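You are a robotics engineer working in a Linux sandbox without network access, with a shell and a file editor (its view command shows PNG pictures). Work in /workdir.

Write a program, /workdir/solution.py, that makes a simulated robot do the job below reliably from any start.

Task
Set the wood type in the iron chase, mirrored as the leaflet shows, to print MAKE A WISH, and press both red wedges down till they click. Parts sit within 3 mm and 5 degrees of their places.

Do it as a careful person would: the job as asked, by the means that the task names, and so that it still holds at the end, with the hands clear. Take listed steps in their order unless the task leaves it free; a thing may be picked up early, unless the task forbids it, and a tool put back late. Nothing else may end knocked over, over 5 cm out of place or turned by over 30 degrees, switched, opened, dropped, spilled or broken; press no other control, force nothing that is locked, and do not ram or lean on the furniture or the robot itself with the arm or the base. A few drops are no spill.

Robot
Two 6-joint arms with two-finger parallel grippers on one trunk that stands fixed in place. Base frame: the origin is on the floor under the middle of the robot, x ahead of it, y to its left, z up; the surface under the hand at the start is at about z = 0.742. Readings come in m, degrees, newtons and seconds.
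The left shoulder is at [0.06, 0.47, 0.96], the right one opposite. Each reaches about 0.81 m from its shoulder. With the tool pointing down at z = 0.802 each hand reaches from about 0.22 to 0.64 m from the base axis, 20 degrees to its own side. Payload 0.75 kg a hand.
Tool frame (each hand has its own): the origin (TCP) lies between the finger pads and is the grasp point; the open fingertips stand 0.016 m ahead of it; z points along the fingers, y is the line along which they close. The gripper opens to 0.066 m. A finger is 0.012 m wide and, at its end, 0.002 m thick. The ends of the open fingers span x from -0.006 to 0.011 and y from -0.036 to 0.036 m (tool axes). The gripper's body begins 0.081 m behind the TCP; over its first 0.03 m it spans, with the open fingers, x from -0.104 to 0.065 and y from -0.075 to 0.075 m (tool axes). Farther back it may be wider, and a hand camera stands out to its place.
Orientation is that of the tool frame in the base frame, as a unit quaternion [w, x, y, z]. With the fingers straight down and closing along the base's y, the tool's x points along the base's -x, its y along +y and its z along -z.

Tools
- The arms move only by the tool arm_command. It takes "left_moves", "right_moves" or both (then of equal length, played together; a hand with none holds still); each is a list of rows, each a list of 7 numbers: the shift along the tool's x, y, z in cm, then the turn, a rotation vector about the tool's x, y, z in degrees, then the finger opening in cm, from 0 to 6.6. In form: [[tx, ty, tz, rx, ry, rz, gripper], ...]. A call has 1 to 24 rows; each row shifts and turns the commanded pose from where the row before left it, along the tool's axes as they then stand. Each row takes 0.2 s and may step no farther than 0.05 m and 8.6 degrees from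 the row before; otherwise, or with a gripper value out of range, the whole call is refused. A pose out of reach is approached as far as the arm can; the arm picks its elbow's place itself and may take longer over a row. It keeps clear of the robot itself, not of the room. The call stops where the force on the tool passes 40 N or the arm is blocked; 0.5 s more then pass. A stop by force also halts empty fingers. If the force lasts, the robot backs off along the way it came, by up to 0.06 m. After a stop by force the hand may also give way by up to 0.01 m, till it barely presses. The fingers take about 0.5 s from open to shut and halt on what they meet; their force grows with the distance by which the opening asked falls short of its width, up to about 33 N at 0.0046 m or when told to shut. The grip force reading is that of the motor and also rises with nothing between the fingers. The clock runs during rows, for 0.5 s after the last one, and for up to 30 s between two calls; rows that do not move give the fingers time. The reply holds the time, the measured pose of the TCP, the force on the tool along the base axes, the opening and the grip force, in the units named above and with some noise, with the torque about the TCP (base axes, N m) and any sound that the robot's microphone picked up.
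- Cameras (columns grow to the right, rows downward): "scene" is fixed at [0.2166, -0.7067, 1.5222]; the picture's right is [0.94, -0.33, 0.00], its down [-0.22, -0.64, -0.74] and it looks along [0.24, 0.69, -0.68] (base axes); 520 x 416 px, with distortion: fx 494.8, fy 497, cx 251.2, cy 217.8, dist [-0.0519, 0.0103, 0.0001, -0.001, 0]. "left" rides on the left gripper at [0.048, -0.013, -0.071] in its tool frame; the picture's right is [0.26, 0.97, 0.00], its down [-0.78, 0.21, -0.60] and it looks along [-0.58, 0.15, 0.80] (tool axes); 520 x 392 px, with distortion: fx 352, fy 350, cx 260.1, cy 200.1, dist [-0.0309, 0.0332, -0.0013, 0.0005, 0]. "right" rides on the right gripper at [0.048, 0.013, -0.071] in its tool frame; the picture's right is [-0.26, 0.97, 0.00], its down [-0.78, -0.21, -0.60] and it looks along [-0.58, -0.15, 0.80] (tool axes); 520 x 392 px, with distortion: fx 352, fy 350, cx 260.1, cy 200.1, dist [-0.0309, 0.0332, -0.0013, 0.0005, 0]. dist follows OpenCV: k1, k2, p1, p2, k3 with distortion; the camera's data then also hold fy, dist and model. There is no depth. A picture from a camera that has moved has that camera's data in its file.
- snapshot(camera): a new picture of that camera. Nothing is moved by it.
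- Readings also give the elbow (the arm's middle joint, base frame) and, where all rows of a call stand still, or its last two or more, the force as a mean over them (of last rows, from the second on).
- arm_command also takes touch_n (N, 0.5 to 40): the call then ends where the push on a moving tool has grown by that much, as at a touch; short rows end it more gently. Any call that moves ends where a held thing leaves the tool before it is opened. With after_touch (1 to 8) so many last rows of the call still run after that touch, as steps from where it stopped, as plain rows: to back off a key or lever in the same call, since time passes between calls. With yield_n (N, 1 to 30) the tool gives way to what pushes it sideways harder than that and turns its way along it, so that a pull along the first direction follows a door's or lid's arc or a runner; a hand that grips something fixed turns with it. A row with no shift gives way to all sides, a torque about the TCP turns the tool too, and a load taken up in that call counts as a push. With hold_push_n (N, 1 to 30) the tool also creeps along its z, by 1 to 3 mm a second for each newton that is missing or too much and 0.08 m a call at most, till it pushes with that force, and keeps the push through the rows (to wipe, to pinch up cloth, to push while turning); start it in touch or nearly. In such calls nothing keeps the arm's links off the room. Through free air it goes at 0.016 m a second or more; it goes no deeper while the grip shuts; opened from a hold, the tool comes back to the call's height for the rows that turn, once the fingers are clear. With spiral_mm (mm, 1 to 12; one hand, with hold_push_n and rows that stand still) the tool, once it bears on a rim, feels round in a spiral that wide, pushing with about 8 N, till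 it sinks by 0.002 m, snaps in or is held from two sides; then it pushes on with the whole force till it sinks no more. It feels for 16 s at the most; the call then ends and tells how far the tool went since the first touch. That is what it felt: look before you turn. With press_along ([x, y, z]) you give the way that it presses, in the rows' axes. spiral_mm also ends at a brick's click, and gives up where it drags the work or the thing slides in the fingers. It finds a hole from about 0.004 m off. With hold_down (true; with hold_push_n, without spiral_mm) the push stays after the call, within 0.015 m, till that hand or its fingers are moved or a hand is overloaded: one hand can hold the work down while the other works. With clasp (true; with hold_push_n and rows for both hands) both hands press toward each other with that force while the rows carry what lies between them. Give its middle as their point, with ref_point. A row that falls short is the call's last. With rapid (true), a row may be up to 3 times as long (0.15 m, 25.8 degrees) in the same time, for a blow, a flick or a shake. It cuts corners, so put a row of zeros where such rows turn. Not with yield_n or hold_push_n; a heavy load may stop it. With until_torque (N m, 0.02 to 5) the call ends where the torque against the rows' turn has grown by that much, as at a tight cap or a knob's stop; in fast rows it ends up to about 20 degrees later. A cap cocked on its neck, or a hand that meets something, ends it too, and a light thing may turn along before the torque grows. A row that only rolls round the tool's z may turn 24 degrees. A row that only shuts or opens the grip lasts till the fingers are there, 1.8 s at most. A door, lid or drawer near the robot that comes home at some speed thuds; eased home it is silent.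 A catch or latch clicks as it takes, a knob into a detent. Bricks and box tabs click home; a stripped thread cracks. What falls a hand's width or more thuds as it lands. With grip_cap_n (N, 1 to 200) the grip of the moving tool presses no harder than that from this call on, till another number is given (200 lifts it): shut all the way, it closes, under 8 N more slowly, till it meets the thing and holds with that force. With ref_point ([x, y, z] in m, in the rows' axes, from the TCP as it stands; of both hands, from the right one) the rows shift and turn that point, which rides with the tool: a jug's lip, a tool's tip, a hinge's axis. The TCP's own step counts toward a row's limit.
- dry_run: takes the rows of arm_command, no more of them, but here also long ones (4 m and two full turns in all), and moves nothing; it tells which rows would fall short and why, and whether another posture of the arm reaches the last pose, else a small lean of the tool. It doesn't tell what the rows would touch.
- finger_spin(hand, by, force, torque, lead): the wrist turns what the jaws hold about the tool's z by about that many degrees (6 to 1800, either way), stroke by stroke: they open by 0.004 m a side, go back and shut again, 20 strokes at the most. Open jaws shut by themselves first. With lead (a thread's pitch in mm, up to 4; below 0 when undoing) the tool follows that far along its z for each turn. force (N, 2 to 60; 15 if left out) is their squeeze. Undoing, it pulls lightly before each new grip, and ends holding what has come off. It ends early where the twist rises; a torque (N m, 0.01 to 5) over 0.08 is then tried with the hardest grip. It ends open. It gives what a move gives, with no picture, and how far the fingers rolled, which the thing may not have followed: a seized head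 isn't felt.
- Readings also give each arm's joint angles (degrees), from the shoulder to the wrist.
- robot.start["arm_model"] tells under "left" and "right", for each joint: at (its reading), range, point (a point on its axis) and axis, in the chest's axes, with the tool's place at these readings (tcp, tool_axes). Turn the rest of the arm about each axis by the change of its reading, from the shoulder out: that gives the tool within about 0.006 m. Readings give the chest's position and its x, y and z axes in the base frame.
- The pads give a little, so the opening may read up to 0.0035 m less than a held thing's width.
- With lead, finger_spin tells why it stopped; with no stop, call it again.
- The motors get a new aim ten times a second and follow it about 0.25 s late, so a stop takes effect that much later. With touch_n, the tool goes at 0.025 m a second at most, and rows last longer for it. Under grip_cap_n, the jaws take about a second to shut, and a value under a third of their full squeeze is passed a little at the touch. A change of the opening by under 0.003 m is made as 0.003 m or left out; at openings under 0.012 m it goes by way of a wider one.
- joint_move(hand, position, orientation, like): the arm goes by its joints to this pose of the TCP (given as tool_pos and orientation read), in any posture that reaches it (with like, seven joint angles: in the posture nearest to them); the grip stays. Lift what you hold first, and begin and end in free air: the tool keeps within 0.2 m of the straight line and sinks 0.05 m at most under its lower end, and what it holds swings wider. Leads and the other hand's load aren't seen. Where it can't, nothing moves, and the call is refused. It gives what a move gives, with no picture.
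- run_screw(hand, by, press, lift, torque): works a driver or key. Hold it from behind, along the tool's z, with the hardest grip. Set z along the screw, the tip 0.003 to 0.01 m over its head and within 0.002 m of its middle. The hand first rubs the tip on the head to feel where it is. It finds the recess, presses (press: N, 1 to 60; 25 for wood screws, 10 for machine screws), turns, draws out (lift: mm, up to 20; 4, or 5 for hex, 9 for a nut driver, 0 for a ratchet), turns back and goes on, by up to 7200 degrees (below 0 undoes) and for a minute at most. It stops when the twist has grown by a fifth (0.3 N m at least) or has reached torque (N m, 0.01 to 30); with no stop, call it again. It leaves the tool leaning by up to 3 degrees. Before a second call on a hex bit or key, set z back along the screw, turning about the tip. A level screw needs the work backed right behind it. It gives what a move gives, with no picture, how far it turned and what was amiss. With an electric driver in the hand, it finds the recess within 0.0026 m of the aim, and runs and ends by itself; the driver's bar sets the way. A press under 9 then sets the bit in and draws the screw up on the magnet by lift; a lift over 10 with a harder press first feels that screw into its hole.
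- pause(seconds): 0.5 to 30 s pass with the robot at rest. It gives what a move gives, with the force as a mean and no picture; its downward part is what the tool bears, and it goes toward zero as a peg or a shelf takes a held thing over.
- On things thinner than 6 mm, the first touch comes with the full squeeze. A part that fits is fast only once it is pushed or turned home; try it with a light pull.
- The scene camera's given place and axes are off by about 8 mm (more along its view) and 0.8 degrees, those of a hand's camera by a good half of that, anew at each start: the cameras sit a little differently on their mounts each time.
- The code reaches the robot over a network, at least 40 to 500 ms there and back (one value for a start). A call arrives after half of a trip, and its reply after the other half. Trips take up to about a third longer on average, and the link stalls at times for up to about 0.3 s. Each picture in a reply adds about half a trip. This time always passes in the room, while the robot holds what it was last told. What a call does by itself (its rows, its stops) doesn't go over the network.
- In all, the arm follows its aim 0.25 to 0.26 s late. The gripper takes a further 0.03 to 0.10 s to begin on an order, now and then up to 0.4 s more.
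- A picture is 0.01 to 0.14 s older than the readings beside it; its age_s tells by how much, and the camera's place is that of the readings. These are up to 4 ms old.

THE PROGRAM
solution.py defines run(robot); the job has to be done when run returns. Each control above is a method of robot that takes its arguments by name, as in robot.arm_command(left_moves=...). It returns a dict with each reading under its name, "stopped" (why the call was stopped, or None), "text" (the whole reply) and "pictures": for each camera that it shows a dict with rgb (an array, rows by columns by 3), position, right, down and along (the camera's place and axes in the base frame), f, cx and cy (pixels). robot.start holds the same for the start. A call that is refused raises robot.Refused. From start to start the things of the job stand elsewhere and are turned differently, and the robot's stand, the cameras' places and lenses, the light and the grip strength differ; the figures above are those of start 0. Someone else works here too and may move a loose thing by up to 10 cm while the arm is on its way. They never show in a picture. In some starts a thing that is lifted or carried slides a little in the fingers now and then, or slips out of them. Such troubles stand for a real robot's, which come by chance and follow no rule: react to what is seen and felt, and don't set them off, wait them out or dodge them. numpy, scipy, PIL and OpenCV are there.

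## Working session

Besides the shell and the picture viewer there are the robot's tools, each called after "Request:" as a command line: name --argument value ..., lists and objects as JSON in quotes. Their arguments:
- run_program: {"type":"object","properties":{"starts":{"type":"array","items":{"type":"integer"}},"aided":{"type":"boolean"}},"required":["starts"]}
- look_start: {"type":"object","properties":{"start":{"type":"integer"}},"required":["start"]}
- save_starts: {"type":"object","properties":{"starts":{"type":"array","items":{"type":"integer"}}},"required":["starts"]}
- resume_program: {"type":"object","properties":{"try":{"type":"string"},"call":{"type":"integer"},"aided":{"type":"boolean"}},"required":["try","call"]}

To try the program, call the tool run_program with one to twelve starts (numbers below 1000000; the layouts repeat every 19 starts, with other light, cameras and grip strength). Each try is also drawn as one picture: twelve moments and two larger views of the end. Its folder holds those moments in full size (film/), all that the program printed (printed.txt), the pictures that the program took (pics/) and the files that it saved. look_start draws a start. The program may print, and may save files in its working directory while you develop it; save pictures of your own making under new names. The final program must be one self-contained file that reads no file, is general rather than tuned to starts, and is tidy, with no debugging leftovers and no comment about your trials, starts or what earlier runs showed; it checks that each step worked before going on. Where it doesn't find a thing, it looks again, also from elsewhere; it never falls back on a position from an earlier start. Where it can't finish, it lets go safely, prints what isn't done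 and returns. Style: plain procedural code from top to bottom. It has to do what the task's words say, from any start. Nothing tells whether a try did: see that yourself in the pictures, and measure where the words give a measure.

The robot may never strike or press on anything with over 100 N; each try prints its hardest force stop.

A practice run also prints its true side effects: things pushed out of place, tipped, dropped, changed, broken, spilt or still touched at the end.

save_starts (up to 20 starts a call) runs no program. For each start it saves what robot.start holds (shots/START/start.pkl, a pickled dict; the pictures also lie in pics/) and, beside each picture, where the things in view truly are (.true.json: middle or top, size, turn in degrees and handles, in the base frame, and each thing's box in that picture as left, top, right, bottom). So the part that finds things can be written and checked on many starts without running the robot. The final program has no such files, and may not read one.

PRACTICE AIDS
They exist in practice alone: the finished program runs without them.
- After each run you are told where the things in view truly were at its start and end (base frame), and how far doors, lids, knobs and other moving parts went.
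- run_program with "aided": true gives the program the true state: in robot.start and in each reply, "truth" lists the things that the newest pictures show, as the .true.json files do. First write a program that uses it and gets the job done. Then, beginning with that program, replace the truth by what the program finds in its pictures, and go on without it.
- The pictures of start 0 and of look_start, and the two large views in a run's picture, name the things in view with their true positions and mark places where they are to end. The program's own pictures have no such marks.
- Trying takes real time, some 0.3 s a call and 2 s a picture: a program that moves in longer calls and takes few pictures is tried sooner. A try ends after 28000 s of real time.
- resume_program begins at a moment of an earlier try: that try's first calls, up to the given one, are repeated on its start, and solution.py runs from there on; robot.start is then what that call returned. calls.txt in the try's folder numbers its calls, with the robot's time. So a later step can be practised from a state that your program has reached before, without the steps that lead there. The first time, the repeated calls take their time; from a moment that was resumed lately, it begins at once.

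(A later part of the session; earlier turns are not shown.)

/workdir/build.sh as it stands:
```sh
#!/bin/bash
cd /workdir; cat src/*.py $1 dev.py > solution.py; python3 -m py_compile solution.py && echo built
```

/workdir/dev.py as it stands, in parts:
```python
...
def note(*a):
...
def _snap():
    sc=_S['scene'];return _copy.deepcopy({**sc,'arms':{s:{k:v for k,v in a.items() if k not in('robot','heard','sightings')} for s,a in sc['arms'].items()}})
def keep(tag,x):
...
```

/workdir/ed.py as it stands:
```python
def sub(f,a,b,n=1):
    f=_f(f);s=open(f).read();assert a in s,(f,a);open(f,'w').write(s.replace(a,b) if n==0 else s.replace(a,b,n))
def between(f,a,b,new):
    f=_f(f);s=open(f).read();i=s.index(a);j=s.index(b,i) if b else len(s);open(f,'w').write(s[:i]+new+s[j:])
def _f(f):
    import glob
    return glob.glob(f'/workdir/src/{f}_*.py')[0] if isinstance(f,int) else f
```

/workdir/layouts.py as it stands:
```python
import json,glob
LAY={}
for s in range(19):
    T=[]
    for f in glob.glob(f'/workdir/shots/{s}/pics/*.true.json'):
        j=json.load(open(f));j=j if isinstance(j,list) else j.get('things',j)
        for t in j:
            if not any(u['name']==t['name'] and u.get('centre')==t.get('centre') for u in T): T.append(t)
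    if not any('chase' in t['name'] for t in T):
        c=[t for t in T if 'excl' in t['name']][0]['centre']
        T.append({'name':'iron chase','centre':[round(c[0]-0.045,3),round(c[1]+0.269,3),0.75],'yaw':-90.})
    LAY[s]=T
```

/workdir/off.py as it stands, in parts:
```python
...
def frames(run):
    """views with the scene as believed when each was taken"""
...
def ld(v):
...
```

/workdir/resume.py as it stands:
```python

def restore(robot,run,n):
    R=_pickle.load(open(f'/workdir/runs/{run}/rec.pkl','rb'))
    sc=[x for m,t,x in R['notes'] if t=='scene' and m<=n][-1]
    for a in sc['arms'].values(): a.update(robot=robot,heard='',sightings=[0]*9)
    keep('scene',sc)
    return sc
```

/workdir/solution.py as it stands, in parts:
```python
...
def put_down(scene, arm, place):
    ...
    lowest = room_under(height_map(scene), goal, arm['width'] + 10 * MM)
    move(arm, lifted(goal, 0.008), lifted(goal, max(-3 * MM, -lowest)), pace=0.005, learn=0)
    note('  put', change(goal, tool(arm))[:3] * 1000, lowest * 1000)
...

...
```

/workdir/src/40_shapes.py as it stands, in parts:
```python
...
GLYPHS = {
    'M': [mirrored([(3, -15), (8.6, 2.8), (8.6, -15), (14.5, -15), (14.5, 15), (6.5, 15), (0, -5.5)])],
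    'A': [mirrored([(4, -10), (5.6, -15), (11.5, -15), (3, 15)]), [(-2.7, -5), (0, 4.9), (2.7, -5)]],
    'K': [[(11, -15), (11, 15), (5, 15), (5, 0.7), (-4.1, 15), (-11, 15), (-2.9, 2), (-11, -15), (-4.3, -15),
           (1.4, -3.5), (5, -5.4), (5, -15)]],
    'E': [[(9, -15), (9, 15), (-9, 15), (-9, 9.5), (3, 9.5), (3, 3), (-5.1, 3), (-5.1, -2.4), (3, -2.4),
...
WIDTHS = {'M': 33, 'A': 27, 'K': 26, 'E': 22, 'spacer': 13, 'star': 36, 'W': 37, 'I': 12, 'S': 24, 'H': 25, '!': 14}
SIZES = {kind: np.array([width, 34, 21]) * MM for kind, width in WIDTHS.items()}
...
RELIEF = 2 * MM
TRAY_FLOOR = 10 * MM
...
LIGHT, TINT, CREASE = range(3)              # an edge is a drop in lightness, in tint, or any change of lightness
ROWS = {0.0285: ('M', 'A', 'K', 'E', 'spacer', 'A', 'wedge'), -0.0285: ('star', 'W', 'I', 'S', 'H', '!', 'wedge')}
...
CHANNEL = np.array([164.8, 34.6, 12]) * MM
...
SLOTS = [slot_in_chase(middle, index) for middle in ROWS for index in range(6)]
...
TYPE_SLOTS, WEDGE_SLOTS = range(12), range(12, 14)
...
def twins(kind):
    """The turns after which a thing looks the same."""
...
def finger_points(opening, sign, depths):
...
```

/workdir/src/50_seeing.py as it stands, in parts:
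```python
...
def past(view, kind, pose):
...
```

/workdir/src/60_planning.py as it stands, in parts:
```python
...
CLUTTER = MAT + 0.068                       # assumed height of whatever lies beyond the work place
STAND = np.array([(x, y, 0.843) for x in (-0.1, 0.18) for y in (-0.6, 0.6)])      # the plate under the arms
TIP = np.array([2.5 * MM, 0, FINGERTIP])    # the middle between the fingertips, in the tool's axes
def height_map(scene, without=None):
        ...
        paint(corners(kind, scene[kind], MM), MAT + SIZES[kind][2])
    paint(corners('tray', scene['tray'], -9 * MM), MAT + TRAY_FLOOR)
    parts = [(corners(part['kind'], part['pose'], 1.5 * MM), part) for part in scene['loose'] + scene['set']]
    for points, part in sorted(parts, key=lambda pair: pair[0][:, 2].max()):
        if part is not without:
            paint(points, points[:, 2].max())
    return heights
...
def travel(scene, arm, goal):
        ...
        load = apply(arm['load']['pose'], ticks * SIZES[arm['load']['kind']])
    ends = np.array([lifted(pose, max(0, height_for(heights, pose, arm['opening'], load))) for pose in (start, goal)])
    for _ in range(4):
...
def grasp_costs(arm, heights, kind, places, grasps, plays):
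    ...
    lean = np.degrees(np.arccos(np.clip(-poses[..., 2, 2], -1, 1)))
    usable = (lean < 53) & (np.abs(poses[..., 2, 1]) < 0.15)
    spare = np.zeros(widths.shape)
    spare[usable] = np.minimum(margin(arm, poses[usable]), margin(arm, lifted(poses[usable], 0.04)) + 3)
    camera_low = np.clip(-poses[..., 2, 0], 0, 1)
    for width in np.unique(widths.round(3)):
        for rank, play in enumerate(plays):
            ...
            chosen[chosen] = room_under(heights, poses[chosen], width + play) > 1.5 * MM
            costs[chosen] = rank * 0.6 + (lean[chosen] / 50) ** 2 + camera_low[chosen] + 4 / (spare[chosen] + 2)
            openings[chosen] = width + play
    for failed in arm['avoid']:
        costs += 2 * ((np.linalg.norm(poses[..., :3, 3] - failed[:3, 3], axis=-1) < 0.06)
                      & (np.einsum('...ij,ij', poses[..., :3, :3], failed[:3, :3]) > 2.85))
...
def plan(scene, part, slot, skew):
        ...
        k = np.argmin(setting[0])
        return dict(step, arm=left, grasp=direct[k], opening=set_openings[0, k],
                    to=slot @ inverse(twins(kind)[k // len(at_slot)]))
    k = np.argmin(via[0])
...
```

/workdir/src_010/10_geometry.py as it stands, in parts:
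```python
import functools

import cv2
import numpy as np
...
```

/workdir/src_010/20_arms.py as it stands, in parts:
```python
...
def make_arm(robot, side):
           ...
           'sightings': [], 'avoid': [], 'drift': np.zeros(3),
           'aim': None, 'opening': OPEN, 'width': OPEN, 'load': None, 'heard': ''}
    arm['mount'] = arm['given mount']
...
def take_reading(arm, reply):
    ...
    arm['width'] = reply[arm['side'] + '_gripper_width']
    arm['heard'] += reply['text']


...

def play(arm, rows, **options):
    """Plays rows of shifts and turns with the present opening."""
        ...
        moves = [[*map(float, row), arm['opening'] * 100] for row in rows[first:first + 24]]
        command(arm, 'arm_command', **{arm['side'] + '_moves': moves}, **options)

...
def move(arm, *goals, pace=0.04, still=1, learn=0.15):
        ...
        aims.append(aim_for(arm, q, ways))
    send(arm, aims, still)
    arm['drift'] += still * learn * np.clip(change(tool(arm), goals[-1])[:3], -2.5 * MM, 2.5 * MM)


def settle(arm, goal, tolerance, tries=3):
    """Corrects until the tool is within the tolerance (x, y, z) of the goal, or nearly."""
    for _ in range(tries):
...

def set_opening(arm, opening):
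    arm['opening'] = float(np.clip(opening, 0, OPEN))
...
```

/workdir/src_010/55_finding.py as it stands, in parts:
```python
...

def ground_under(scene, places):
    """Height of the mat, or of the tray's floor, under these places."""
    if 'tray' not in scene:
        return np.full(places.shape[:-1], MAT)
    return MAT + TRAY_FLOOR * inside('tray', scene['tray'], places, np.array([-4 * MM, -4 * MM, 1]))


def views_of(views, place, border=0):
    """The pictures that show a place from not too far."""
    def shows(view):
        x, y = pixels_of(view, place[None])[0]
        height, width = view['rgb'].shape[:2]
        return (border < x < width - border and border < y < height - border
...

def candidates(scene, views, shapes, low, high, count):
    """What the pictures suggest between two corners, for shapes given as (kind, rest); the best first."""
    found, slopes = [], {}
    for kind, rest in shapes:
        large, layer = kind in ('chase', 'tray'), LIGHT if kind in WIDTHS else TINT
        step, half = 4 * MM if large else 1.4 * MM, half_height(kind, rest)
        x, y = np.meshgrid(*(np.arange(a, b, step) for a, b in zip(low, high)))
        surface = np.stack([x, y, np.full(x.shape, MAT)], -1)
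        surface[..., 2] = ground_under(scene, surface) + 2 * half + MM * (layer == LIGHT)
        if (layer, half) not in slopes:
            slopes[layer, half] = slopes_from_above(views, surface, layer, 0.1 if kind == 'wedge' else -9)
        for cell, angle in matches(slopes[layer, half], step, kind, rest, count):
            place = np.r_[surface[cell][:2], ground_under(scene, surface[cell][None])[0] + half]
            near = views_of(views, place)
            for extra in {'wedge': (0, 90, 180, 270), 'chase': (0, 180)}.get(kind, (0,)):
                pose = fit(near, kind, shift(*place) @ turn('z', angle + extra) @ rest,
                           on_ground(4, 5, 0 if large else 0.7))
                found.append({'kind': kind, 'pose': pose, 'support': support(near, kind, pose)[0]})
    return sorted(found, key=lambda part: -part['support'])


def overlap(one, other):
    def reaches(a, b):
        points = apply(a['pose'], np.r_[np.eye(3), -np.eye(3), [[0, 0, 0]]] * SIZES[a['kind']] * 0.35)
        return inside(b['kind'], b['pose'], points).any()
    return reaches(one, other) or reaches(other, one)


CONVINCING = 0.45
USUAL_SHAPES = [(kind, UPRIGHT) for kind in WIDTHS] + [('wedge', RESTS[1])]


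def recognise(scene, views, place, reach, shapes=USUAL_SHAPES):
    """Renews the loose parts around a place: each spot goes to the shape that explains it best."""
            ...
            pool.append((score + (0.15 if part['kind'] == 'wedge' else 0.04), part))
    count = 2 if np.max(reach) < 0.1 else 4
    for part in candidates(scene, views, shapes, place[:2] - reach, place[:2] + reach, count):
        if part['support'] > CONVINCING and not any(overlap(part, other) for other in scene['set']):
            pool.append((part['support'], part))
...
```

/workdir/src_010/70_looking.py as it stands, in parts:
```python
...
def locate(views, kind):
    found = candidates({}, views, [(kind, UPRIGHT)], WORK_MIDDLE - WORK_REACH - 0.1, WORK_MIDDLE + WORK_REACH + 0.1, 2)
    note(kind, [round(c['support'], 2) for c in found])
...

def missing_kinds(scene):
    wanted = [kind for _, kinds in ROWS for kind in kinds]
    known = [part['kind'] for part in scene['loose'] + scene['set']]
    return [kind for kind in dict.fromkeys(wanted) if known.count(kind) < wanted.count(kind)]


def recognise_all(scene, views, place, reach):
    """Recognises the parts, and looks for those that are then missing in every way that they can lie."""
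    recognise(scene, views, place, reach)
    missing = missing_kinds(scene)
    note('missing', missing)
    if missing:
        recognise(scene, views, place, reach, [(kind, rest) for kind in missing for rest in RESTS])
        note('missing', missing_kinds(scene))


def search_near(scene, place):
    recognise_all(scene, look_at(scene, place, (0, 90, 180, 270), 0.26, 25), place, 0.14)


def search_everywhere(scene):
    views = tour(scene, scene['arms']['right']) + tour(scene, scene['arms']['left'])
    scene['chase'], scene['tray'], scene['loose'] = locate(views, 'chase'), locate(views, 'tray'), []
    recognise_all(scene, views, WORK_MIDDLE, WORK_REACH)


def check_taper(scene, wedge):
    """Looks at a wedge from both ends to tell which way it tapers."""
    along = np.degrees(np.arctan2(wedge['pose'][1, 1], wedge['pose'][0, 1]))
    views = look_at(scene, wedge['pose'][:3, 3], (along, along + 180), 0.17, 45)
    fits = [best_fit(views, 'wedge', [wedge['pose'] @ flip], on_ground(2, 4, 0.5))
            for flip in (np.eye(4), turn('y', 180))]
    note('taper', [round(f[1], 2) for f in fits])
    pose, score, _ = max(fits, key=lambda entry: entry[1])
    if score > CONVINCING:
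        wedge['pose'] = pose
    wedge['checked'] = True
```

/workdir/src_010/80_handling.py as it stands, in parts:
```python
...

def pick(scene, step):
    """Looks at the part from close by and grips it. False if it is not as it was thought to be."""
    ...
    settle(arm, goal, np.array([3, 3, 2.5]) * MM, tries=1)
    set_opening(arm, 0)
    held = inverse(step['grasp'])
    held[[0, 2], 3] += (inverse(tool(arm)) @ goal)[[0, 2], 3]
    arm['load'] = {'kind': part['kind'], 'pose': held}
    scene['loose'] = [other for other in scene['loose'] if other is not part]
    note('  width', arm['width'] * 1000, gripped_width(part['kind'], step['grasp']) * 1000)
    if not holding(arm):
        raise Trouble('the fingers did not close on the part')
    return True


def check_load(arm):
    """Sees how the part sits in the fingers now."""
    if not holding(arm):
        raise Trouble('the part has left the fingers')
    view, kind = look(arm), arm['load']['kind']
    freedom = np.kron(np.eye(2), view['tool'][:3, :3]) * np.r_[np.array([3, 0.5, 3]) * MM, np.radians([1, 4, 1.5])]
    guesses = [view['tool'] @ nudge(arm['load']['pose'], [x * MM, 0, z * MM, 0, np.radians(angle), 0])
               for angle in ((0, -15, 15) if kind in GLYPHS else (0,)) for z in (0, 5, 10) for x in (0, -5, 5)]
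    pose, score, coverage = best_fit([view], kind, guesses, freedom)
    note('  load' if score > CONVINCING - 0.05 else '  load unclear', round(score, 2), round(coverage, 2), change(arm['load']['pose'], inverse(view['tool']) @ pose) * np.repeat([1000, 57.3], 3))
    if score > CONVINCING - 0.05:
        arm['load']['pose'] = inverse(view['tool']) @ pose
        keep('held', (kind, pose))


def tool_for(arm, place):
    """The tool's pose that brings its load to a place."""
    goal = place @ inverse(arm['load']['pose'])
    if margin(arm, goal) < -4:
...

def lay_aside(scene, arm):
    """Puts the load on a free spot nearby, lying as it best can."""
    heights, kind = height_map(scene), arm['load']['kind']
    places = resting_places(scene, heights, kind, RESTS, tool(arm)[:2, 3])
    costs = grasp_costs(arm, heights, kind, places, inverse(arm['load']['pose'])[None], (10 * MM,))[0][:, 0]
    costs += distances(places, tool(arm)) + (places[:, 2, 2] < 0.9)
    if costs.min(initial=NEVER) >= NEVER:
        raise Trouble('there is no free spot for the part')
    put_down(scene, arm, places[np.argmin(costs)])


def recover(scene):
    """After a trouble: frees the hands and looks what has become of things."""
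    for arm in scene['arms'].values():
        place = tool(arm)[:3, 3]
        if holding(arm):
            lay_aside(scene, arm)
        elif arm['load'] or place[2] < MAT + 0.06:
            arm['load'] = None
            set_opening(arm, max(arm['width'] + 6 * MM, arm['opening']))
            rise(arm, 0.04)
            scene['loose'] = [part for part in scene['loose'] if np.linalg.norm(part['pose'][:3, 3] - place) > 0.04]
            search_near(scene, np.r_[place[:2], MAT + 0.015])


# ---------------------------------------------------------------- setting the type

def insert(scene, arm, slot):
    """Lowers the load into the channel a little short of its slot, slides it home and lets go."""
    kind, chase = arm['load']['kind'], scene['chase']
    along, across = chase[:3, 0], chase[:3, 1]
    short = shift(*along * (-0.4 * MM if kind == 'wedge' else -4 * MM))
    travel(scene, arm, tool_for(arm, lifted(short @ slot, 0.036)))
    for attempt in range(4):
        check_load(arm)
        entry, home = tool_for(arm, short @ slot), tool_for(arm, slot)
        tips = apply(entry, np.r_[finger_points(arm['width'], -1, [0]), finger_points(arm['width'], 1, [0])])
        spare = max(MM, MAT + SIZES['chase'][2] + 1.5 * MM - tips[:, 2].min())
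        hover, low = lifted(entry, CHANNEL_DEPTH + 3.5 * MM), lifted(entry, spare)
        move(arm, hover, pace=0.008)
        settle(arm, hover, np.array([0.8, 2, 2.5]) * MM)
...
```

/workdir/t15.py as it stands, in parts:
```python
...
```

```bash
cd /workdir && python - <<'E'
from ed import *
# ---- arms: force and sounds
sub(20,"""    arm['heard'] += reply['text']
""","""    arm['push'] = reply[arm['side'] + '_force'][2]
    arm['clicks'] += len(re.findall('heard.*(snap|click)', reply['text']))
""")
sub(20,"'load': None, 'heard': ''}","'load': None, 'push': 0.0, 'clicks': 0}")
sub(10,"import functools\n","import functools\nimport re\n")
sub(20,"def play(arm, rows, **options):","def play(arm, rows):")
sub(20,"**{arm['side'] + '_moves': moves}, **options)","**{arm['side'] + '_moves': moves})")
sub(20,"def set_opening(","""def bear_down(arm, force):
    \"\"\"From a touch, pushes straight down in steps until a click or this force: each joint is aimed by its lever.\"\"\"
    start, clicks = tool(arm), arm['clicks']
    aim = backward(arm, shift(*-arm['drift']) @ arm['aim'])
    step = -0.33 * SAG * joint_axes(arm, arm['q'])[1][2]        # about 3 N
    for count in range(1, 17):
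        send(arm, [aim + count * step], still=3)
        note('  pressed', count, arm['push'], change(start, tool(arm))[:3] * 1000)
        if arm['clicks'] > clicks or arm['push'] > force or apart(start, tool(arm))[0] > 10 * MM:
            break
    move(arm, tool(arm), still=0, learn=0)


def set_opening(""")

# ---- finding
between(55,"def ground_under(","def views_of",'''def ground_under(scene, places):
    """Height of the mat, the tray's floor, the chase or a channel's floor under these places."""
    if 'tray' not in scene:
        return np.full(places.shape[:-1], MAT)
    in_tray = inside('tray', scene['tray'], places, np.array([-4 * MM, -4 * MM, 1]))
    on_chase = inside('chase', scene['chase'], places, UP)
    along, across, _ = np.moveaxis(np.abs(apply(inverse(scene['chase']), places)), -1, 0)
    in_channel = (along < CHANNEL[0] / 2) & (np.abs(across - max(ROWS)) < CHANNEL[1] / 2)
    return MAT + TRAY_FLOOR * in_tray + SIZES['chase'][2] * on_chase - CHANNEL[2] * in_channel


''')
between(55,"def candidates(","def overlap",'''def candidates(scene, views, shapes, low, high, count):
    """What the pictures suggest between two corners, the best first.

    A shape is a kind, the way it lies, and how high above the mat it is propped up (0: flat on the ground).
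    """
    found, slopes = [], {}
    for kind, rest, perch in shapes:
        large, layer = kind in ('chase', 'tray'), LIGHT if kind in WIDTHS else TINT
        step, half = 4 * MM if large else 1.4 * MM, half_height(kind, rest)
        x, y = np.meshgrid(*(np.arange(a, b, step) for a, b in zip(low, high)))
        ground = np.stack([x, y, np.full(x.shape, MAT + perch)], -1)
        if not perch:
            ground[..., 2] = ground_under(scene, ground)
        if (layer, half, perch) not in slopes:
            top = ground + UP * (2 * half + MM * (layer == LIGHT))
            slopes[layer, half, perch] = slopes_from_above(views, top, layer, 0.1 if kind == 'wedge' else -9)
        freedom = on_ground(4, 5, 4, 12) if perch else on_ground(4, 5, 0 if large else 0.7)
        two_ways = kind == 'chase' or (kind in GLYPHS and abs(rest[2, 2]) < 0.5)
        for cell, angle in matches(slopes[layer, half, perch], step, kind, rest, count):
            place = ground[cell] + UP * half
            near = views_of(views, place)
            for extra in range(0, 360, 90 if kind == 'wedge' else 180 if two_ways else 360):
                pose = shift(*place) @ turn('z', angle + extra) @ rest
                if perch:
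                    pose = fit(near, kind, pose, freedom, (9, 7, 6, 5))
                pose = fit(near, kind, pose, freedom)
                found.append({'kind': kind, 'pose': pose, 'support': support(near, kind, pose)[0]})
    return sorted(found, key=lambda part: -part['support'])


''')
sub(55,"USUAL_SHAPES = [(kind, UPRIGHT) for kind in WIDTHS] + [('wedge', RESTS[1])]","USUAL_SHAPES = [(kind, UPRIGHT, 0) for kind in WIDTHS] + [('wedge', RESTS[1], 0)]")
sub(55,"""    count = 2 if np.max(reach) < 0.1 else 4
""","""    count = 2 if np.max(reach) < 0.1 else 4
    shapes = [shape for shape in shapes if shape[0] in kinds_to_set(scene)]
""")
sub(55,"def recognise(scene","""def kinds_to_set(scene):
    return [kind for kind, _ in SLOTS[len(scene['set']):]]


def recognise(scene""")

# ---- planning
sub(60,"""    paint(corners('tray', scene['tray'], -9 * MM), MAT + TRAY_FLOOR)
""","""    paint(corners('tray', scene['tray'], -9 * MM), MAT + TRAY_FLOOR)
    for middle in ROWS:
        floor = np.array([(x, y, 0) for x in (-1, 1) for y in (-1, 1)]) * (CHANNEL / 2 - 3 * MM) + [0, middle, 0]
        paint(apply(scene['chase'], floor), MAT + SIZES['chase'][2] - CHANNEL[2])
""")
sub(60,"""    ends = np.array([lifted(pose""","""    if np.linalg.norm(goal[:2, 3] - start[:2, 3]) > 0.05:
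        heights = np.maximum(heights, CRUISE)
    ends = np.array([lifted(pose""")
sub(60,"STAND = np","CRUISE = MAT + 0.027                        # longer ways allow for a part that has been moved unseen\nSTAND = np")
sub(60,"usable = (lean < 53) & (np.abs(poses[..., 2, 1]) < 0.15)","usable = (lean < 53) & (np.abs(poses[..., 2, 1]) < 0.6)")
sub(60,"    camera_low = np.clip(-poses[..., 2, 0], 0, 1)\n","    awkward = (lean / 50) ** 2 + np.clip(-poses[..., 2, 0], 0, 1) + 3 * np.abs(poses[..., 2, 1])\n")
sub(60,"rank * 0.6 + (lean[chosen] / 50) ** 2 + camera_low[chosen] + 4","rank * 0.6 + awkward[chosen] + 4")
sub(60,"""                    to=slot @ inverse(twins(kind)[k // len(at_slot)]))""","""                    twin=inverse(twins(kind)[k // len(at_slot)]))""")

# ---- looking
sub(70,"[(kind, UPRIGHT)], WORK_MIDDLE","[(kind, UPRIGHT, 0)], WORK_MIDDLE")
between(70,"def missing_kinds(","def search_near",'''def missing_kinds(scene):
    wanted, known = kinds_to_set(scene), [part['kind'] for part in scene['loose']]
    return [kind for kind in dict.fromkeys(wanted) if known.count(kind) < wanted.count(kind)]


def recognise_all(scene, views, place, reach):
    """Recognises the parts, and looks for those that are then missing in every way that they can lie."""
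    recognise(scene, views, place, reach)
    for perches in ((0,), (0.008, 0.016, 0.025)):
        note('missing', missing_kinds(scene))
        shapes = [(kind, rest, perch) for kind in missing_kinds(scene) for rest in RESTS for perch in perches]
        if shapes:
            recognise(scene, views, place, reach, shapes)


def move_chase(scene, pose):
    for part in scene['set']:
        part['pose'] = pose @ inverse(scene['chase']) @ part['pose']
    scene['chase'] = pose


def follow_chase(scene, views):
    """The chase lies loose, so its place is renewed from each picture that shows enough. False if it has gone."""
    pose, score, coverage = best_fit(views, tuple(range(len(scene['set']))), [scene['chase']], on_ground(1.5, 0.5))
    note('    chase', round(score * max(1, 0.6 / max(coverage, 0.01)), 2), round(coverage, 2), change(scene['chase'], pose)[[0, 1, 5]] * [1000, 1000, 57.3])
    if coverage < 0.1:
        return True
    if score * max(1, 0.6 / coverage) < 0.33:
        return False
    move_chase(scene, pose)
    return True


def look_at_chase(scene):
    """Pictures of the chase from three sides, with its place renewed."""
    views = look_at(scene, scene['chase'][:3, 3], (0, 90, 270), 0.25, 25)
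    if not follow_chase(scene, views):
        move_chase(scene, locate(views, 'chase'))
    return views


''')
sub(70,"""    recognise_all(scene, look_at(scene, place, (0, 90, 180, 270), 0.26, 25), place, 0.14)""","""    if inside('chase', scene['chase'], place[None], 0.04)[0]:
        look_at_chase(scene)
    recognise_all(scene, look_at(scene, place, (0, 90, 180, 270), 0.26, 25), place, 0.14)""")
sub(70,"""    scene['chase'], scene['tray'], scene['loose'] = locate(views, 'chase'), locate(views, 'tray'), []
""","""    if not follow_chase(scene, views_of(views, scene['chase'][:3, 3])):
        move_chase(scene, locate(views, 'chase'))
    scene['tray'], scene['loose'] = locate(views, 'tray'), []
""")

# ---- handling
between(80,"def check_load(","def tool_for",'''def check_load(arm):
    """Sees how the part sits in the fingers now. Returns what the picture shows around it."""
    if not holding(arm):
        raise Trouble('the part has left the fingers')
    view, kind = look(arm), arm['load']['kind']
    angles = (0, -15, 15) if kind in GLYPHS else (0,)           # a plain part does not show how it is turned
    freedom = np.r_[np.array([3, 0.5, 3]) * MM, np.radians([1, 4 * (kind in GLYPHS), 1.5])]
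    guesses = [view['tool'] @ nudge(arm['load']['pose'], [x * MM, 0, z * MM, 0, np.radians(angle), 0])
               for angle in angles for z in (0, 5, -5, 10) for x in (0, -5, 5)]
    pose, score, coverage = best_fit([view], kind, guesses, np.kron(np.eye(2), view['tool'][:3, :3]) * freedom)
    note('  load' if score > CONVINCING - 0.05 else '  load unclear', round(score, 2), round(coverage, 2), change(arm['load']['pose'], inverse(view['tool']) @ pose) * np.repeat([1000, 57.3], 3))
    if score > CONVINCING - 0.05:
        arm['load']['pose'] = inverse(view['tool']) @ pose
        keep('held', (kind, pose))
    return past(view, kind, view['tool'] @ arm['load']['pose'])


''')
between(80,"    set_opening(arm, 0)\n    held","def check_load",'''    scene['loose'] = [other for other in scene['loose'] if other is not part]
    grip(arm, part['kind'], step['grasp'], goal)
    return True


''')
sub(80,"def pick(scene",'''def grip(arm, kind, grasp, goal):
    """Shuts the fingers on a part that this grasp would hold with the tool at the goal."""
    set_opening(arm, 0)
    held = inverse(grasp)
    held[[0, 2], 3] += (inverse(tool(arm)) @ goal)[[0, 2], 3]
    arm['load'] = {'kind': kind, 'pose': held}
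    note('  width', arm['width'] * 1000, gripped_width(kind, grasp) * 1000)
    if not holding(arm):
        raise Trouble('the fingers did not close on the part')


def pick(scene''')
between(80,"def lay_aside(","",'''def lay_aside(scene, arm):
    """Puts the load on a free spot nearby, but not here, lying as it best can."""
    heights, kind = height_map(scene), arm['load']['kind']
    places = resting_places(scene, heights, kind, RESTS, tool(arm)[:2, 3])
    costs = grasp_costs(arm, heights, kind, places, inverse(arm['load']['pose'])[None], (10 * MM,))[0][:, 0]
    away = distances(places, tool(arm))
    costs += away + (places[:, 2, 2] < 0.9) + 3 * (away < 0.12)
    if costs.min(initial=NEVER) >= NEVER:
        raise Trouble('there is no free spot for the part')
    put_down(scene, arm, places[np.argmin(costs)])


def free_hand(scene, arm):
    """Lays a load aside, or lets go of whatever the fingers touch, and rises."""
    if holding(arm):
        lay_aside(scene, arm)
    else:
        arm['load'] = None
        set_opening(arm, max(arm['width'] + 6 * MM, arm['opening']))
        rise(arm, 0.04)


def recover(scene):
    """After a trouble: frees the hands and looks what has become of things."""
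    for arm in scene['arms'].values():
        place = tool(arm)[:3, 3]
        if arm['load'] or place[2] < MAT + 0.07:
            scene['loose'] = [part for part in scene['loose'] if np.linalg.norm(part['pose'][:3, 3] - place) > 0.04]
            free_hand(scene, arm)
            search_near(scene, np.r_[place[:2], MAT + 0.015])


# ---------------------------------------------------------------- setting the type

def insert(scene, arm, slot, twin):
    """Lowers the load into the channel a little short of its slot, slides it home and lets go."""
    kind, rim = arm['load']['kind'], MAT + SIZES['chase'][2]
    short = 0.4 * MM if kind == 'wedge' else 4 * MM
    travel(scene, arm, tool_for(arm, slot_pose(scene, slot) @ shift(-short, 0, 0.036) @ twin))
    for aside in np.array([0, 0, 1.5, -1.5, 2.5, -2.5]) * MM:
        if not follow_chase(scene, [check_load(arm)]):
            raise Trouble('the chase is not where it was')
        entry = tool_for(arm, slot_pose(scene, slot) @ shift(-short, aside, 0) @ twin)
        tips = apply(entry, np.r_[finger_points(arm['width'], -1, [0]), finger_points(arm['width'], 1, [0])])
        hover, low = lifted(entry, CHANNEL[2] + 3.5 * MM), lifted(entry, max(MM, rim + 1.5 * MM - tips[:, 2].min()))
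        move(arm, hover, pace=0.008)
        settle(arm, hover, np.array([0.8, 2, 2.5]) * MM)
        move(arm, low, pace=0.004, learn=0)
        note('  down', change(low, tool(arm))[:3] * 1000, 'spare', round((low - entry)[2, 3] * 1000, 1), arm['push'])
        if tool(arm)[2, 3] < low[2, 3] + 3 * MM:
            break
        move(arm, lifted(hover, 0.012), pace=0.008, learn=0)
    else:
        raise Trouble('the part does not go into the channel')
    if kind != 'wedge':
        along, across = scene['chase'][:3, :2].T
        guided = across * (across @ change(low, tool(arm))[:3])
        move(arm, shift(*along * (short + 3 * MM) + guided) @ low, pace=0.003, learn=0)
        note('  slid', change(low, tool(arm))[:3] * 1000)
    release(arm, 9 * MM)


def seen_in_slot(scene, views, slot):
    """How far a part lies from its slot (along the row, across and upward), or None if it is not seen there."""
    kind, pose = SLOTS[slot][0], slot_pose(scene, slot)
    freedom = np.kron(np.eye(2), pose[:3, :3]) * np.r_[np.array([3, 0.5, 2]) * MM, np.radians([0.5, 2, 1])]
    guesses = [pose @ shift(x * MM, 0, z * MM) for z in (0, 5, 10) for x in (0, -4)]
    seen, score, _ = best_fit(views, 'wedge top' if kind == 'wedge' else kind, guesses, freedom)
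    note('  in slot', kind, round(score, 2), change(np.eye(4), inverse(pose) @ seen) * np.repeat([1000, 57.3], 3))
    keep('slot', (kind, seen))
    return (inverse(pose) @ seen)[:3, 3] if score > CONVINCING and apart(pose, seen)[1] < 6 else None


def grip_in_slot(scene, arm, slot, grasp):
    """Takes up a part that sits badly in its slot; the closing fingers straighten it."""
    kind, goal = SLOTS[slot][0], lifted(slot_pose(scene, slot) @ grasp, 3 * MM)
    set_opening(arm, gripped_width(kind, grasp) + 22 * MM)
    move(arm, lifted(goal, 0.025), goal, pace=0.007, learn=0)
    grip(arm, kind, grasp, goal)


def set_part(scene, step, slot):
    """Sets the held part in its slot, and again if it is not then seen to sit there."""
    arm, kind = step['arm'], SLOTS[slot][0]
    for attempt in range(3):
        if attempt:
            grip_in_slot(scene, arm, slot, step['twin'] @ step['grasp'])
        insert(scene, arm, slot, step['twin'])
        views = [look(arm)]
        follow_chase(scene, views)
        offset = seen_in_slot(scene, views, slot)
        if offset is not None and offset[0] > -3 * MM and offset[2] < (6 if kind == 'wedge' else 3.5) * MM:
            scene['set'].append({'kind': kind, 'pose': slot_pose(scene, slot)})
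            return
    raise Trouble('the part does not sit in its slot')


def fill_slot(scene, slot):
    """Brings a part of the right kind to a slot, in as many moves as that takes."""
    kind, searches, troubled = SLOTS[slot][0], 0, False
    for _ in range(20):
        step = None
        try:
            if troubled:
                recover(scene)
                troubled = False
            for part in scene['loose']:
                if kind == part['kind'] == 'wedge' and not part.get('checked'):
                    check_taper(scene, part)
            step = best_step(scene, kind, slot_pose(scene, slot))
            if step is None:
                searches += 1
                if searches > 2:
                    break
                search_everywhere(scene)
                continue
            note('STEP', kind, step['arm']['side'], 'final' * int(step['final']), round(step['cost'], 1), step['skew'], step['part']['pose'][:3, 3] * 1000, '->', step.get('to', np.eye(4))[:3, 3] * 1000)
            if not pick(scene, step):
                continue
            if step['final']:
                return set_part(scene, step, slot)
            put_down(scene, step['arm'], step['to'])
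        except Trouble as trouble:
            note('TROUBLE', trouble)
            troubled = True
            if step and 'out of reach' in str(trouble):
                place = step.get('to') if step['arm']['load'] else step['part']['pose']
                place = slot_pose(scene, slot) @ step['twin'] if place is None else place
                step['arm']['avoid'].append(place @ step['grasp'])
    raise Trouble(f'the part "{kind}" could not be set')


def press(scene, slot, force):
    """Presses on the top of a part in its slot with the closed fingertips."""
    arm, kind = scene['arms']['left'], SLOTS[slot][0]
    top = slot_pose(scene, slot)[:3, 3] + UP * (SIZES[kind][2] / 2 + RELIEF * (kind in GLYPHS) + MM)
    poses = np.array([hand_pose(top, heading(scene['chase']) + yaw, pitch) @ shift(*-TIP)
                      for pitch in (0, 5, -5, 10, -10, 20, -20) for yaw in (0, 180)])
    goal = min(poses[np.flatnonzero(margin(arm, poses) > 3)[:2]], default=poses[0],
               key=lambda pose: apart(pose, tool(arm))[1])
    take_turn(scene, arm)
    arm['opening'] = 4 * MM
    travel(scene, arm, lifted(goal, 9 * MM))
    settle(arm, lifted(goal, 9 * MM), np.array([2, 1.2, 3]) * MM)
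    move(arm, goal, pace=0.004, learn=0)
    bear_down(arm, force)
    rise(arm, 0.035)


def lock(scene, slot, clicks):
    """Presses a wedge down until the count of clicks has grown."""
    arm = scene['arms']['left']
    for _ in range(4):
        if arm['clicks'] > clicks:
            break
        try:
            press(scene, slot, 32)
        except Trouble as trouble:
            note('TROUBLE', trouble)
            rise(arm, 0.035)
        if arm['clicks'] == clicks:
            look_at_chase(scene)
    return arm['clicks'] > clicks


def inspect(scene):
    """Looks over all that is set and presses down what stands high. Returns the slots that are not right."""
    for attempt in range(3):
        views = look_at_chase(scene)
        offsets = {slot: seen_in_slot(scene, views, slot) for slot in range(len(scene['set']))}
        high = [slot for slot, offset in offsets.items() if offset is not None and offset[2] > 2.8 * MM]
        if not high or attempt == 2:
            return [slot for slot, offset in offsets.items() if offset is None or np.abs(offset).max() > 3 * MM]
        for slot in high:
            press(scene, slot, 14)
''')
open('src/90_main.py','w').write('''

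def withdraw(scene):
    """Lays down what is still held and takes the hands clear."""
    for arm in scene['arms'].values():
        for _ in range(3):
            try:
                if arm['load'] or tool(arm)[2, 3] < MAT + 0.05:
                    free_hand(scene, arm)
                park(scene, arm)
                break
            except Trouble as trouble:
                print('While withdrawing:', trouble)


def run(robot):
    scene = {'arms': {side: make_arm(robot, side) for side in ('left', 'right')}, 'loose': [], 'set': []}
    keep('scene', scene)
    try:
        survey(scene)
        note([(p['kind'], round(p['support'], 2)) for p in scene['loose']])
        for slot in TYPE_SLOTS:
            fill_slot(scene, slot)
        inspect(scene)
        for slot in WEDGE_SLOTS:
            clicks = scene['arms']['left']['clicks']
            fill_slot(scene, slot)
            if not lock(scene, slot, clicks):
                print('Not done: a wedge has not clicked')
        for slot in inspect(scene):
            print(f'Not sure: the part "{SLOTS[slot][0]}" is not seen to sit in its place')
    except Trouble as trouble:
        print(f'Not done: {trouble}; still to be set:', ', '.join(kinds_to_set(scene)) or 'nothing')
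    withdraw(scene)
''')
E
sed -i "s/if k not in('robot','heard','sightings')/if k not in('robot','sightings')/" dev.py; sed -i "s/heard='',//" resume.py; ./build.sh; grep -n "CHANNEL_DEPTH\|heard\|ROWS" src/*.py; cat tplan.py | head -40
```

```text
built
src/20_arms.py:108:    arm['clicks'] += len(re.findall('heard.*(snap|click)', reply['text']))
src/40_shapes.py:49:ROWS = {0.0285: ('M', 'A', 'K', 'E', 'spacer', 'A', 'wedge'), -0.0285: ('star', 'W', 'I', 'S', 'H', '!', 'wedge')}
src/40_shapes.py:56:    kinds = ROWS[middle]
src/40_shapes.py:62:SLOTS = [slot_in_chase(middle, index) for middle in ROWS for index in range(6)]
src/40_shapes.py:63:SLOTS += [slot_in_chase(middle, 6) for middle in ROWS]
src/55_finding.py:29:    in_channel = (along < CHANNEL[0] / 2) & (np.abs(across - max(ROWS)) < CHANNEL[1] / 2)
src/60_planning.py:31:    for middle in ROWS:
exec(open('off.py').read());exec(open('layouts.py').read())
A=arms_of(load('005_start0'));rng=np.random.default_rng(int(sys.argv[1]))
def scene_of(T):
    c=[t for t in T if 'chase' in t['name']][0]['centre']
    sc={'arms':A,'chase':shift(*c)@turn('z',-90),'tray':shift(c[0]-0.02,c[1]-0.3,0.75)@turn('z',-90),'set':[],'loose':[]}
    for t in T:
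        k=kind_of(t['name'])
        if k in WIDTHS: sc['loose'].append({'kind':k,'pose':shift(*t['centre'][:2],t['foot_top_z'][0]+0.0105)@turn('z',t['yaw'])})
        if k=='wedge': sc['loose'].append({'kind':k,'pose':shift(*t['centre'])@turn('z',t['yaw']+180)@RESTS[1]})
    return sc
ORDER=[(r,i) for r in(0,1) for i in range(6)]+[(0,6),(1,6)]
def pitch_of(T): return round(np.degrees(np.arcsin(T[2,0])))
if __name__=='__main__':
 for s in map(int,sys.argv[2:]):
    sc=scene_of(LAY[s]);out=[];t0=time.time();n=0
    for r,i in ORDER:
        k=ROWS[r][1][i];slot=slot_pose(sc,r,i);txt=k[:2]+':'
        for it in range(5):
            st=best_step(sc,k,slot)
            if not st: txt+='FAIL';p=[p for p in sc['loose'] if p['kind']==k][0];break
            p=st['part'];n+=1
            txt+=f"{st['arm']['side'][0]}{pitch_of(p['pose']@st['grasp'])}"+('' if st['opening']-gripped_width(k,st['grasp'])>0.01 else 't')+(f"s{st['skew']}" if st['skew'] else '')
            if st['final']: break
            p['pose']=st['to']
        sc['loose']=[x for x in sc['loose'] if x is not p];sc['set'].append({'kind':k,'pose':slot});out.append(txt)
    print(s,n,round(time.time()-t0),*out)
```

```bash
cd /workdir && python - <<'E'
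from ed import *
sub(60,"twin=inverse(twins(kind)[k // len(at_slot)]))","twin=twins(kind)[k // len(at_slot)])")
sub(60,"""        return dict(step, arm=left, grasp=direct[k], opening=set_openings[0, k],
                    twin=""","""        return dict(step, arm=left, grasp=direct[k], opening=set_openings[0, k], twin=""")
sub(60,"axis=-1) < 0.06)","axis=-1) < 0.07)")
between(80,"            if step and 'out of reach'","    raise Trouble(f'the part \"{kind}\" could","")
sub(80,"        step = None\n        try:","        try:")
sub(80,"def insert(scene, arm, slot, twin):","def insert(scene, arm, slot):")
sub(80," @ shift(-short, 0, 0.036) @ twin))"," @ shift(-short, 0, 0.036)))")
sub(80," @ shift(-short, aside, 0) @ twin)"," @ shift(-short, aside, 0))")
sub(80,"""    for attempt in range(3):
        if attempt:
            grip_in_slot(scene, arm, slot, step['twin'] @ step['grasp'])
        insert(scene, arm, slot, step['twin'])""","""    arm['load']['pose'] = arm['load']['pose'] @ step['twin']
    for attempt in range(3):
        if attempt:
            grip_in_slot(scene, arm, slot, inverse(step['twin']) @ step['grasp'])
        insert(scene, arm, slot)""")
sub(20,"""    send(arm, aims, still)
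""","""    try:
        send(arm, aims, still)
    except Trouble:
        arm['avoid'].append(goals[-1])
        raise
""")
sub('tplan.py',"for r,i in ORDER:\n        k=ROWS[r][1][i];slot=slot_pose(sc,r,i)","for i in range(14):\n        k=SLOTS[i][0];slot=slot_pose(sc,i)")
E
grep -E "^\[(39[0-9]|4[0-4][0-9])\]" runs/010_start13/log.txt | grep -v settle | cut -c1-200; grep -E "^\[(4[6-9][0-9])\]" runs/010_start0/log.txt | grep -v settle | cut -c1-150; python t15.py 010_start0 474 486 wedge
cat > t17.py <<'E'
from off import *
np.set_printoptions(precision=1,suppress=True,linewidth=170)
for run,ns in (('010_start6',(551,553,555,557)),('010_start4',range(465,484))):
    F=[ld(v) for v in frames(run) if v['n'] in ns];sc=F[0]['scene'];print(run,[v['n'] for v in F])
    print(follow_chase(sc,F))
    for s in range(len(sc['set'])): seen_in_slot(sc,F,s)
E
python t17.py
```

```text
[390] taper [0.6, 0.41]
[390] STEP wedge right  9.5 0 [ 448.2 -219.7  750.1] -> [ 340.1 -109.4  750. ]
[393]     again wedge 0.77 1.43 [-0.1  0.5 -0.1]
[396]   at grasp [0.7 0.1 0.7]
[397]   width 31.8 33.0
[401]   load 0.79 1.05 [-0.2 -0.   1.6  0.3 -2.   0.1]
[402]   put [ 1.   0.8 -1. ] 9.95459442778246
[410] taper [0.61, 0.54]
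[410] STEP wedge right  6.2 0 [ 341.4 -108.4  750.1] -> [340.1  70.6 757. ]
[416]     again wedge 0.41 1.51 [ 0.1 -0.2 -0.5]
[417]    >> arm_command None ["right hand out of reach, approached as far as the arm can: row 2 (row 2: the arm would meet the robot's body; short by 0.014 m and 0.0 degrees)"]
[417] TROUBLE the right arm stopped: out of reach
[417] STEP wedge right  6.3 0 [ 341.5 -108.7  750.1] -> [340.1  10.6 757. ]
[424]     again wedge 0.53 1.51 [0.6 0.  1. ]
[428]   at grasp [-0.6 -1.5  0.1]
[429]   width 31.8 33.0
[433]    >> arm_command None ["right hand out of reach, approached as far as the arm can: row 5 (row 5: the arm would meet the robot's body; short by 0.013 m and 0.0 degrees)"]
[433] TROUBLE the right arm stopped: out of reach
[439]   load 0.7 1.02 [-0.4 -0.   0.9  0.2 -1.1  0.1]
[440]   put [ 1.   0.3 -1. ] 6.064902123605449
[448] taper [0.52, 0.3]
[448] STEP wedge left final 2.3 0 [440.9 -48.6 766.8] -> [538.5 344.3 761. ]
[461]     again wedge 0.35 1.38 [0.1 0.4 1.1]
[468] taper [0.51, 0.48]
[468] STEP wedge left  5.8 0 [288.8 -48.6 750.5] -> [309.9  70.1 757. ]
[472]     again wedge 0.36 1.38 [-0.2  0.6  1. ]
[475]   at grasp [1.5 0.4 0.2]
[476]   width 31.9 33.0
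[480]   load 0.43 1.02 [-0.7  0.9  3.6 -0.1 -1.2  0.6]
[481]   put [ 0.6 -0.3 51.3] -52.548843034039606
[481] TROUBLE something lies where the part was to be put down
[485]   load 0.82 1.02 [0.1 0.2 0.1 0.1 0.6 0. ]
[486]   put [ 1.9 -1.6  0.3] 9.092110293035478
[495] taper [0.51, 0.29]
[495] STEP wedge left final 0.9 0 [293.6  12.5 757.9] -> [488.5 243.8 761. ]
[499]     again wedge 0.43 1.53 [-0.2  0.  -0. ]
474 arm_c 2 [ 0.89  0.07 -0.86  0.28  0.49  0.94] [314.6 -22.3 780.6] [5.1, -6.5, -5.4] 0.0468 863.9
475 arm_c 5 [-2.12 -0.12  2.06 -0.16 -0.56 -0.72] [316.5 -22.  763.7] [-5.2, 6.1, 4.5] 0.0468 865.6
476 arm_c 2 [0. 0. 0. 0. 0. 0.] [317.6 -23.9 764.7] [-1.6, 1.3, 3.6] 0.0319 866.8
477 arm_c 2 [ 2.13 -0.25 -2.34  0.78  0.26  0.86] [317.4 -23.8 781.9] [7.2, -8.6, -7.3] 0.0319 867.9
478 arm_c 16 [ -5.04   9.94  -4.14   5.17 -90.74  51.  ] [312.7  92.2 832.1] [2.5, -9.3, -5.7] 0.0319 871.7
479 arm_c 6 [ 4.52  0.33  4.29 -0.95 -0.04  0.35] [312.8  94.5 778.3] [-3.0, 7.0, 4.6] 0.0319 873.5
480 {'name': 'red wedge', 'centre': [0.323, 0.085, 0.77], 'yaw': -179.0, 'tilt': 1, 'foot_top_z': [0.754, 0.785]}
480 {'name': 'red wedge', 'centre': [0.503, -0.315, 0.75], 'yaw': -90.0, 'tilt': 92, 'foot_top_z': [0.74, 0.76]}
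481 arm_c 12 [-3.21 -0.29 -3.66  0.56  1.25 -0.81] [309.8  92.1 817. ] [2.5, -6.8, -7.2] 0.0319 876.9
482 arm_c 2 [-1.09 -0.2  -0.78 -0.33 -0.22 -0.55] [309.2  93.3 828.5] [0.8, -1.7, -5.8] 0.0319 878.1
483 arm_c 24 [ -1.5   -1.68   2.35  31.32   1.49 139.07] [318.7  38.6 788.6] [8.1, -6.5, -6.4] 0.0319 883.5
484 arm_c 2 [ 0.07  0.09  0.1  -1.77 -1.8   3.05] [318.9  38.1 787.5] [6.9, -6.5, -6.8] 0.0319 884.6
485 {'name': 'red wedge', 'centre': [0.306, 0.029, 0.77], 'yaw': 61.0, 'tilt': 2, 'foot_top_z': [0.755, 0.786]}
485 {'name': 'red wedge', 'centre': [0.503, -0.315, 0.75], 'yaw': -90.0, 'tilt': 92, 'foot_top_z': [0.74, 0.76]}
486 arm_c 6 [ 2.13 -0.09  1.67  0.38 -0.23 -0.7 ] [320.4  37.  773.9] [-4.6, 5.1, 7.4] 0.0319 886.6
010_start6 [551, 553, 555, 557]
    chase 0.47 2.98 [ 2.9 -1.1  0.2]
True
  in slot M 0.46 [ 0.3  0.3 -0.1 -0.  -0.8 -0.3]
  in slot A 0.63 [ 0.7  0.1  0.3 -0.  -3.4 -0.3]
  in slot K 0.59 [ 0.   0.4  0.5 -0.1 -0.8  0.1]
  in slot E 0.49 [ 0.5  0.1 -0.1  0.  -1.3 -0.1]
  in slot spacer 0.3 [-0.3  0.2 -0.5  0.1 -1.  -0.9]
  in slot A 0.62 [-0.1  0.1  0.2  0.2  0.2 -0. ]
  in slot star 0.63 [ 0.6  0.1 -0.3 -0.1 -1.7 -0. ]
  in slot W 0.58 [ 0.3  0.1 -0.3  0.  -0.5 -0. ]
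  in slot I 0.46 [ 0.3 -0.2 -0.   0.1 -1.  -0.3]
  in slot S 0.6 [-0.  -0.2  0.1  0.2 -0.6 -0.2]
  in slot H 0.57 [ 0.1  0.3  0.4 -0.  -1.1  0. ]
  in slot ! 0.55 [ 0.2 -0.2  0.4  0.2 -0.7 -0. ]
  in slot wedge 0.67 [-0.9  0.1  0.1  0.3  0.2  0. ]
  in slot wedge 0.61 [-1.1  0.2  1.3  0.1  0.7  0.4]
010_start4 [465, 467, 469, 471, 473, 475, 477, 479, 481, 483]
    chase 0.42 3.56 [ 3.7 -1.9 -1.1]
True
  in slot M 0.55 [0.1 0.1 0.4 0.2 0.7 0.2]
  in slot A 0.59 [ 0.  -0.2  0.7  0.2  1.8  0.4]
  in slot K 0.54 [-0.4  0.3 -0.1  0.   1.6  0.4]
  in slot E 0.52 [ 0.1  0.3 -0.3 -0.1 -0.8  0.1]
  in slot spacer 0.32 [ 0.5  0.1 -0.2  0.1  0.4 -0.3]
  in slot A 0.59 [-0.4  0.3 -0.4  0.1  0.2  0.3]
  in slot star 0.58 [ 0.  -0.4  0.9  0.6  2.9  0.6]
  in slot W 0.52 [ 0.  -0.  -0.1  0.2  0.8  0.2]
  in slot I 0.42 [-0.1 -0.1 -0.2  0.1  0.9 -0. ]
  in slot S 0.52 [0. 0. 0. 0. 0. 0.]
  in slot H 0.53 [-0.6  0.  -0.4 -0.1  1.3 -0.1]
  in slot ! 0.67 [-1.7 -0.4 -0.8  0.2  3.6  0.1]
  in slot wedge 0.72 [-1.8 -0.1 -1.   0.2  1.6  0.2]
```

```bash
cd /workdir && python - <<'E'
from ed import *
sub(80,"def seen_in_slot(scene, views, slot):","def seen_in_slot(scene, views, slot, least):")
sub(80,"if score > CONVINCING and apart(pose, seen)[1] < 6 else None","if score > least and apart(pose, seen)[1] < 6 else None")
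sub(80,"offset = seen_in_slot(scene, views, slot)","offset = seen_in_slot(scene, views, slot, CONVINCING)")
sub(80,"{slot: seen_in_slot(scene, views, slot) for","{slot: seen_in_slot(scene, views, slot, 0.2) for")
sub(80,"lifted(goal, max(-3 * MM, -lowest))","lifted(goal, np.clip(-lowest, -3 * MM, 4 * MM))")
E
./build.sh && python -m pyflakes solution.py 2>/dev/null | head; timeout 500 python tplan.py 0 5 7 10 11
```

```text
built
5 25 2 M:r20l15 A:l30l10 K:r20l5 E:r20l5 sp:l20 A:r10l15 st:r0l15 W:r-10l15 I:l30 S:r-50l0 H:l0 !:r20l0 we:r40l5 we:r-50l5
7 27 2 M:r10l5 A:l10l5 K:r0l5 E:l0t sp:r0l5 A:r10l0 st:r0l5 W:r10l0 I:r0l5 S:r30l10 H:l0 !:r10l0 we:r40l10 we:r0r40l0
10 27 2 M:r10l15 A:l10l0 K:r10l10 E:r10l10 sp:r10l10 A:r10l10 st:r10l10 W:l0 I:r0l5 S:r30l10 H:l0l0 !:r10l0 we:r-50l5 we:r-50l5
11 24 3 M:r20l0 A:l0 K:l20l0 E:r10l0 sp:l5 A:r10l10 st:l5 W:l-15 I:l20l0 S:l15 H:l0 !:l30l0 we:l0l40l0 we:r0r40l0
```

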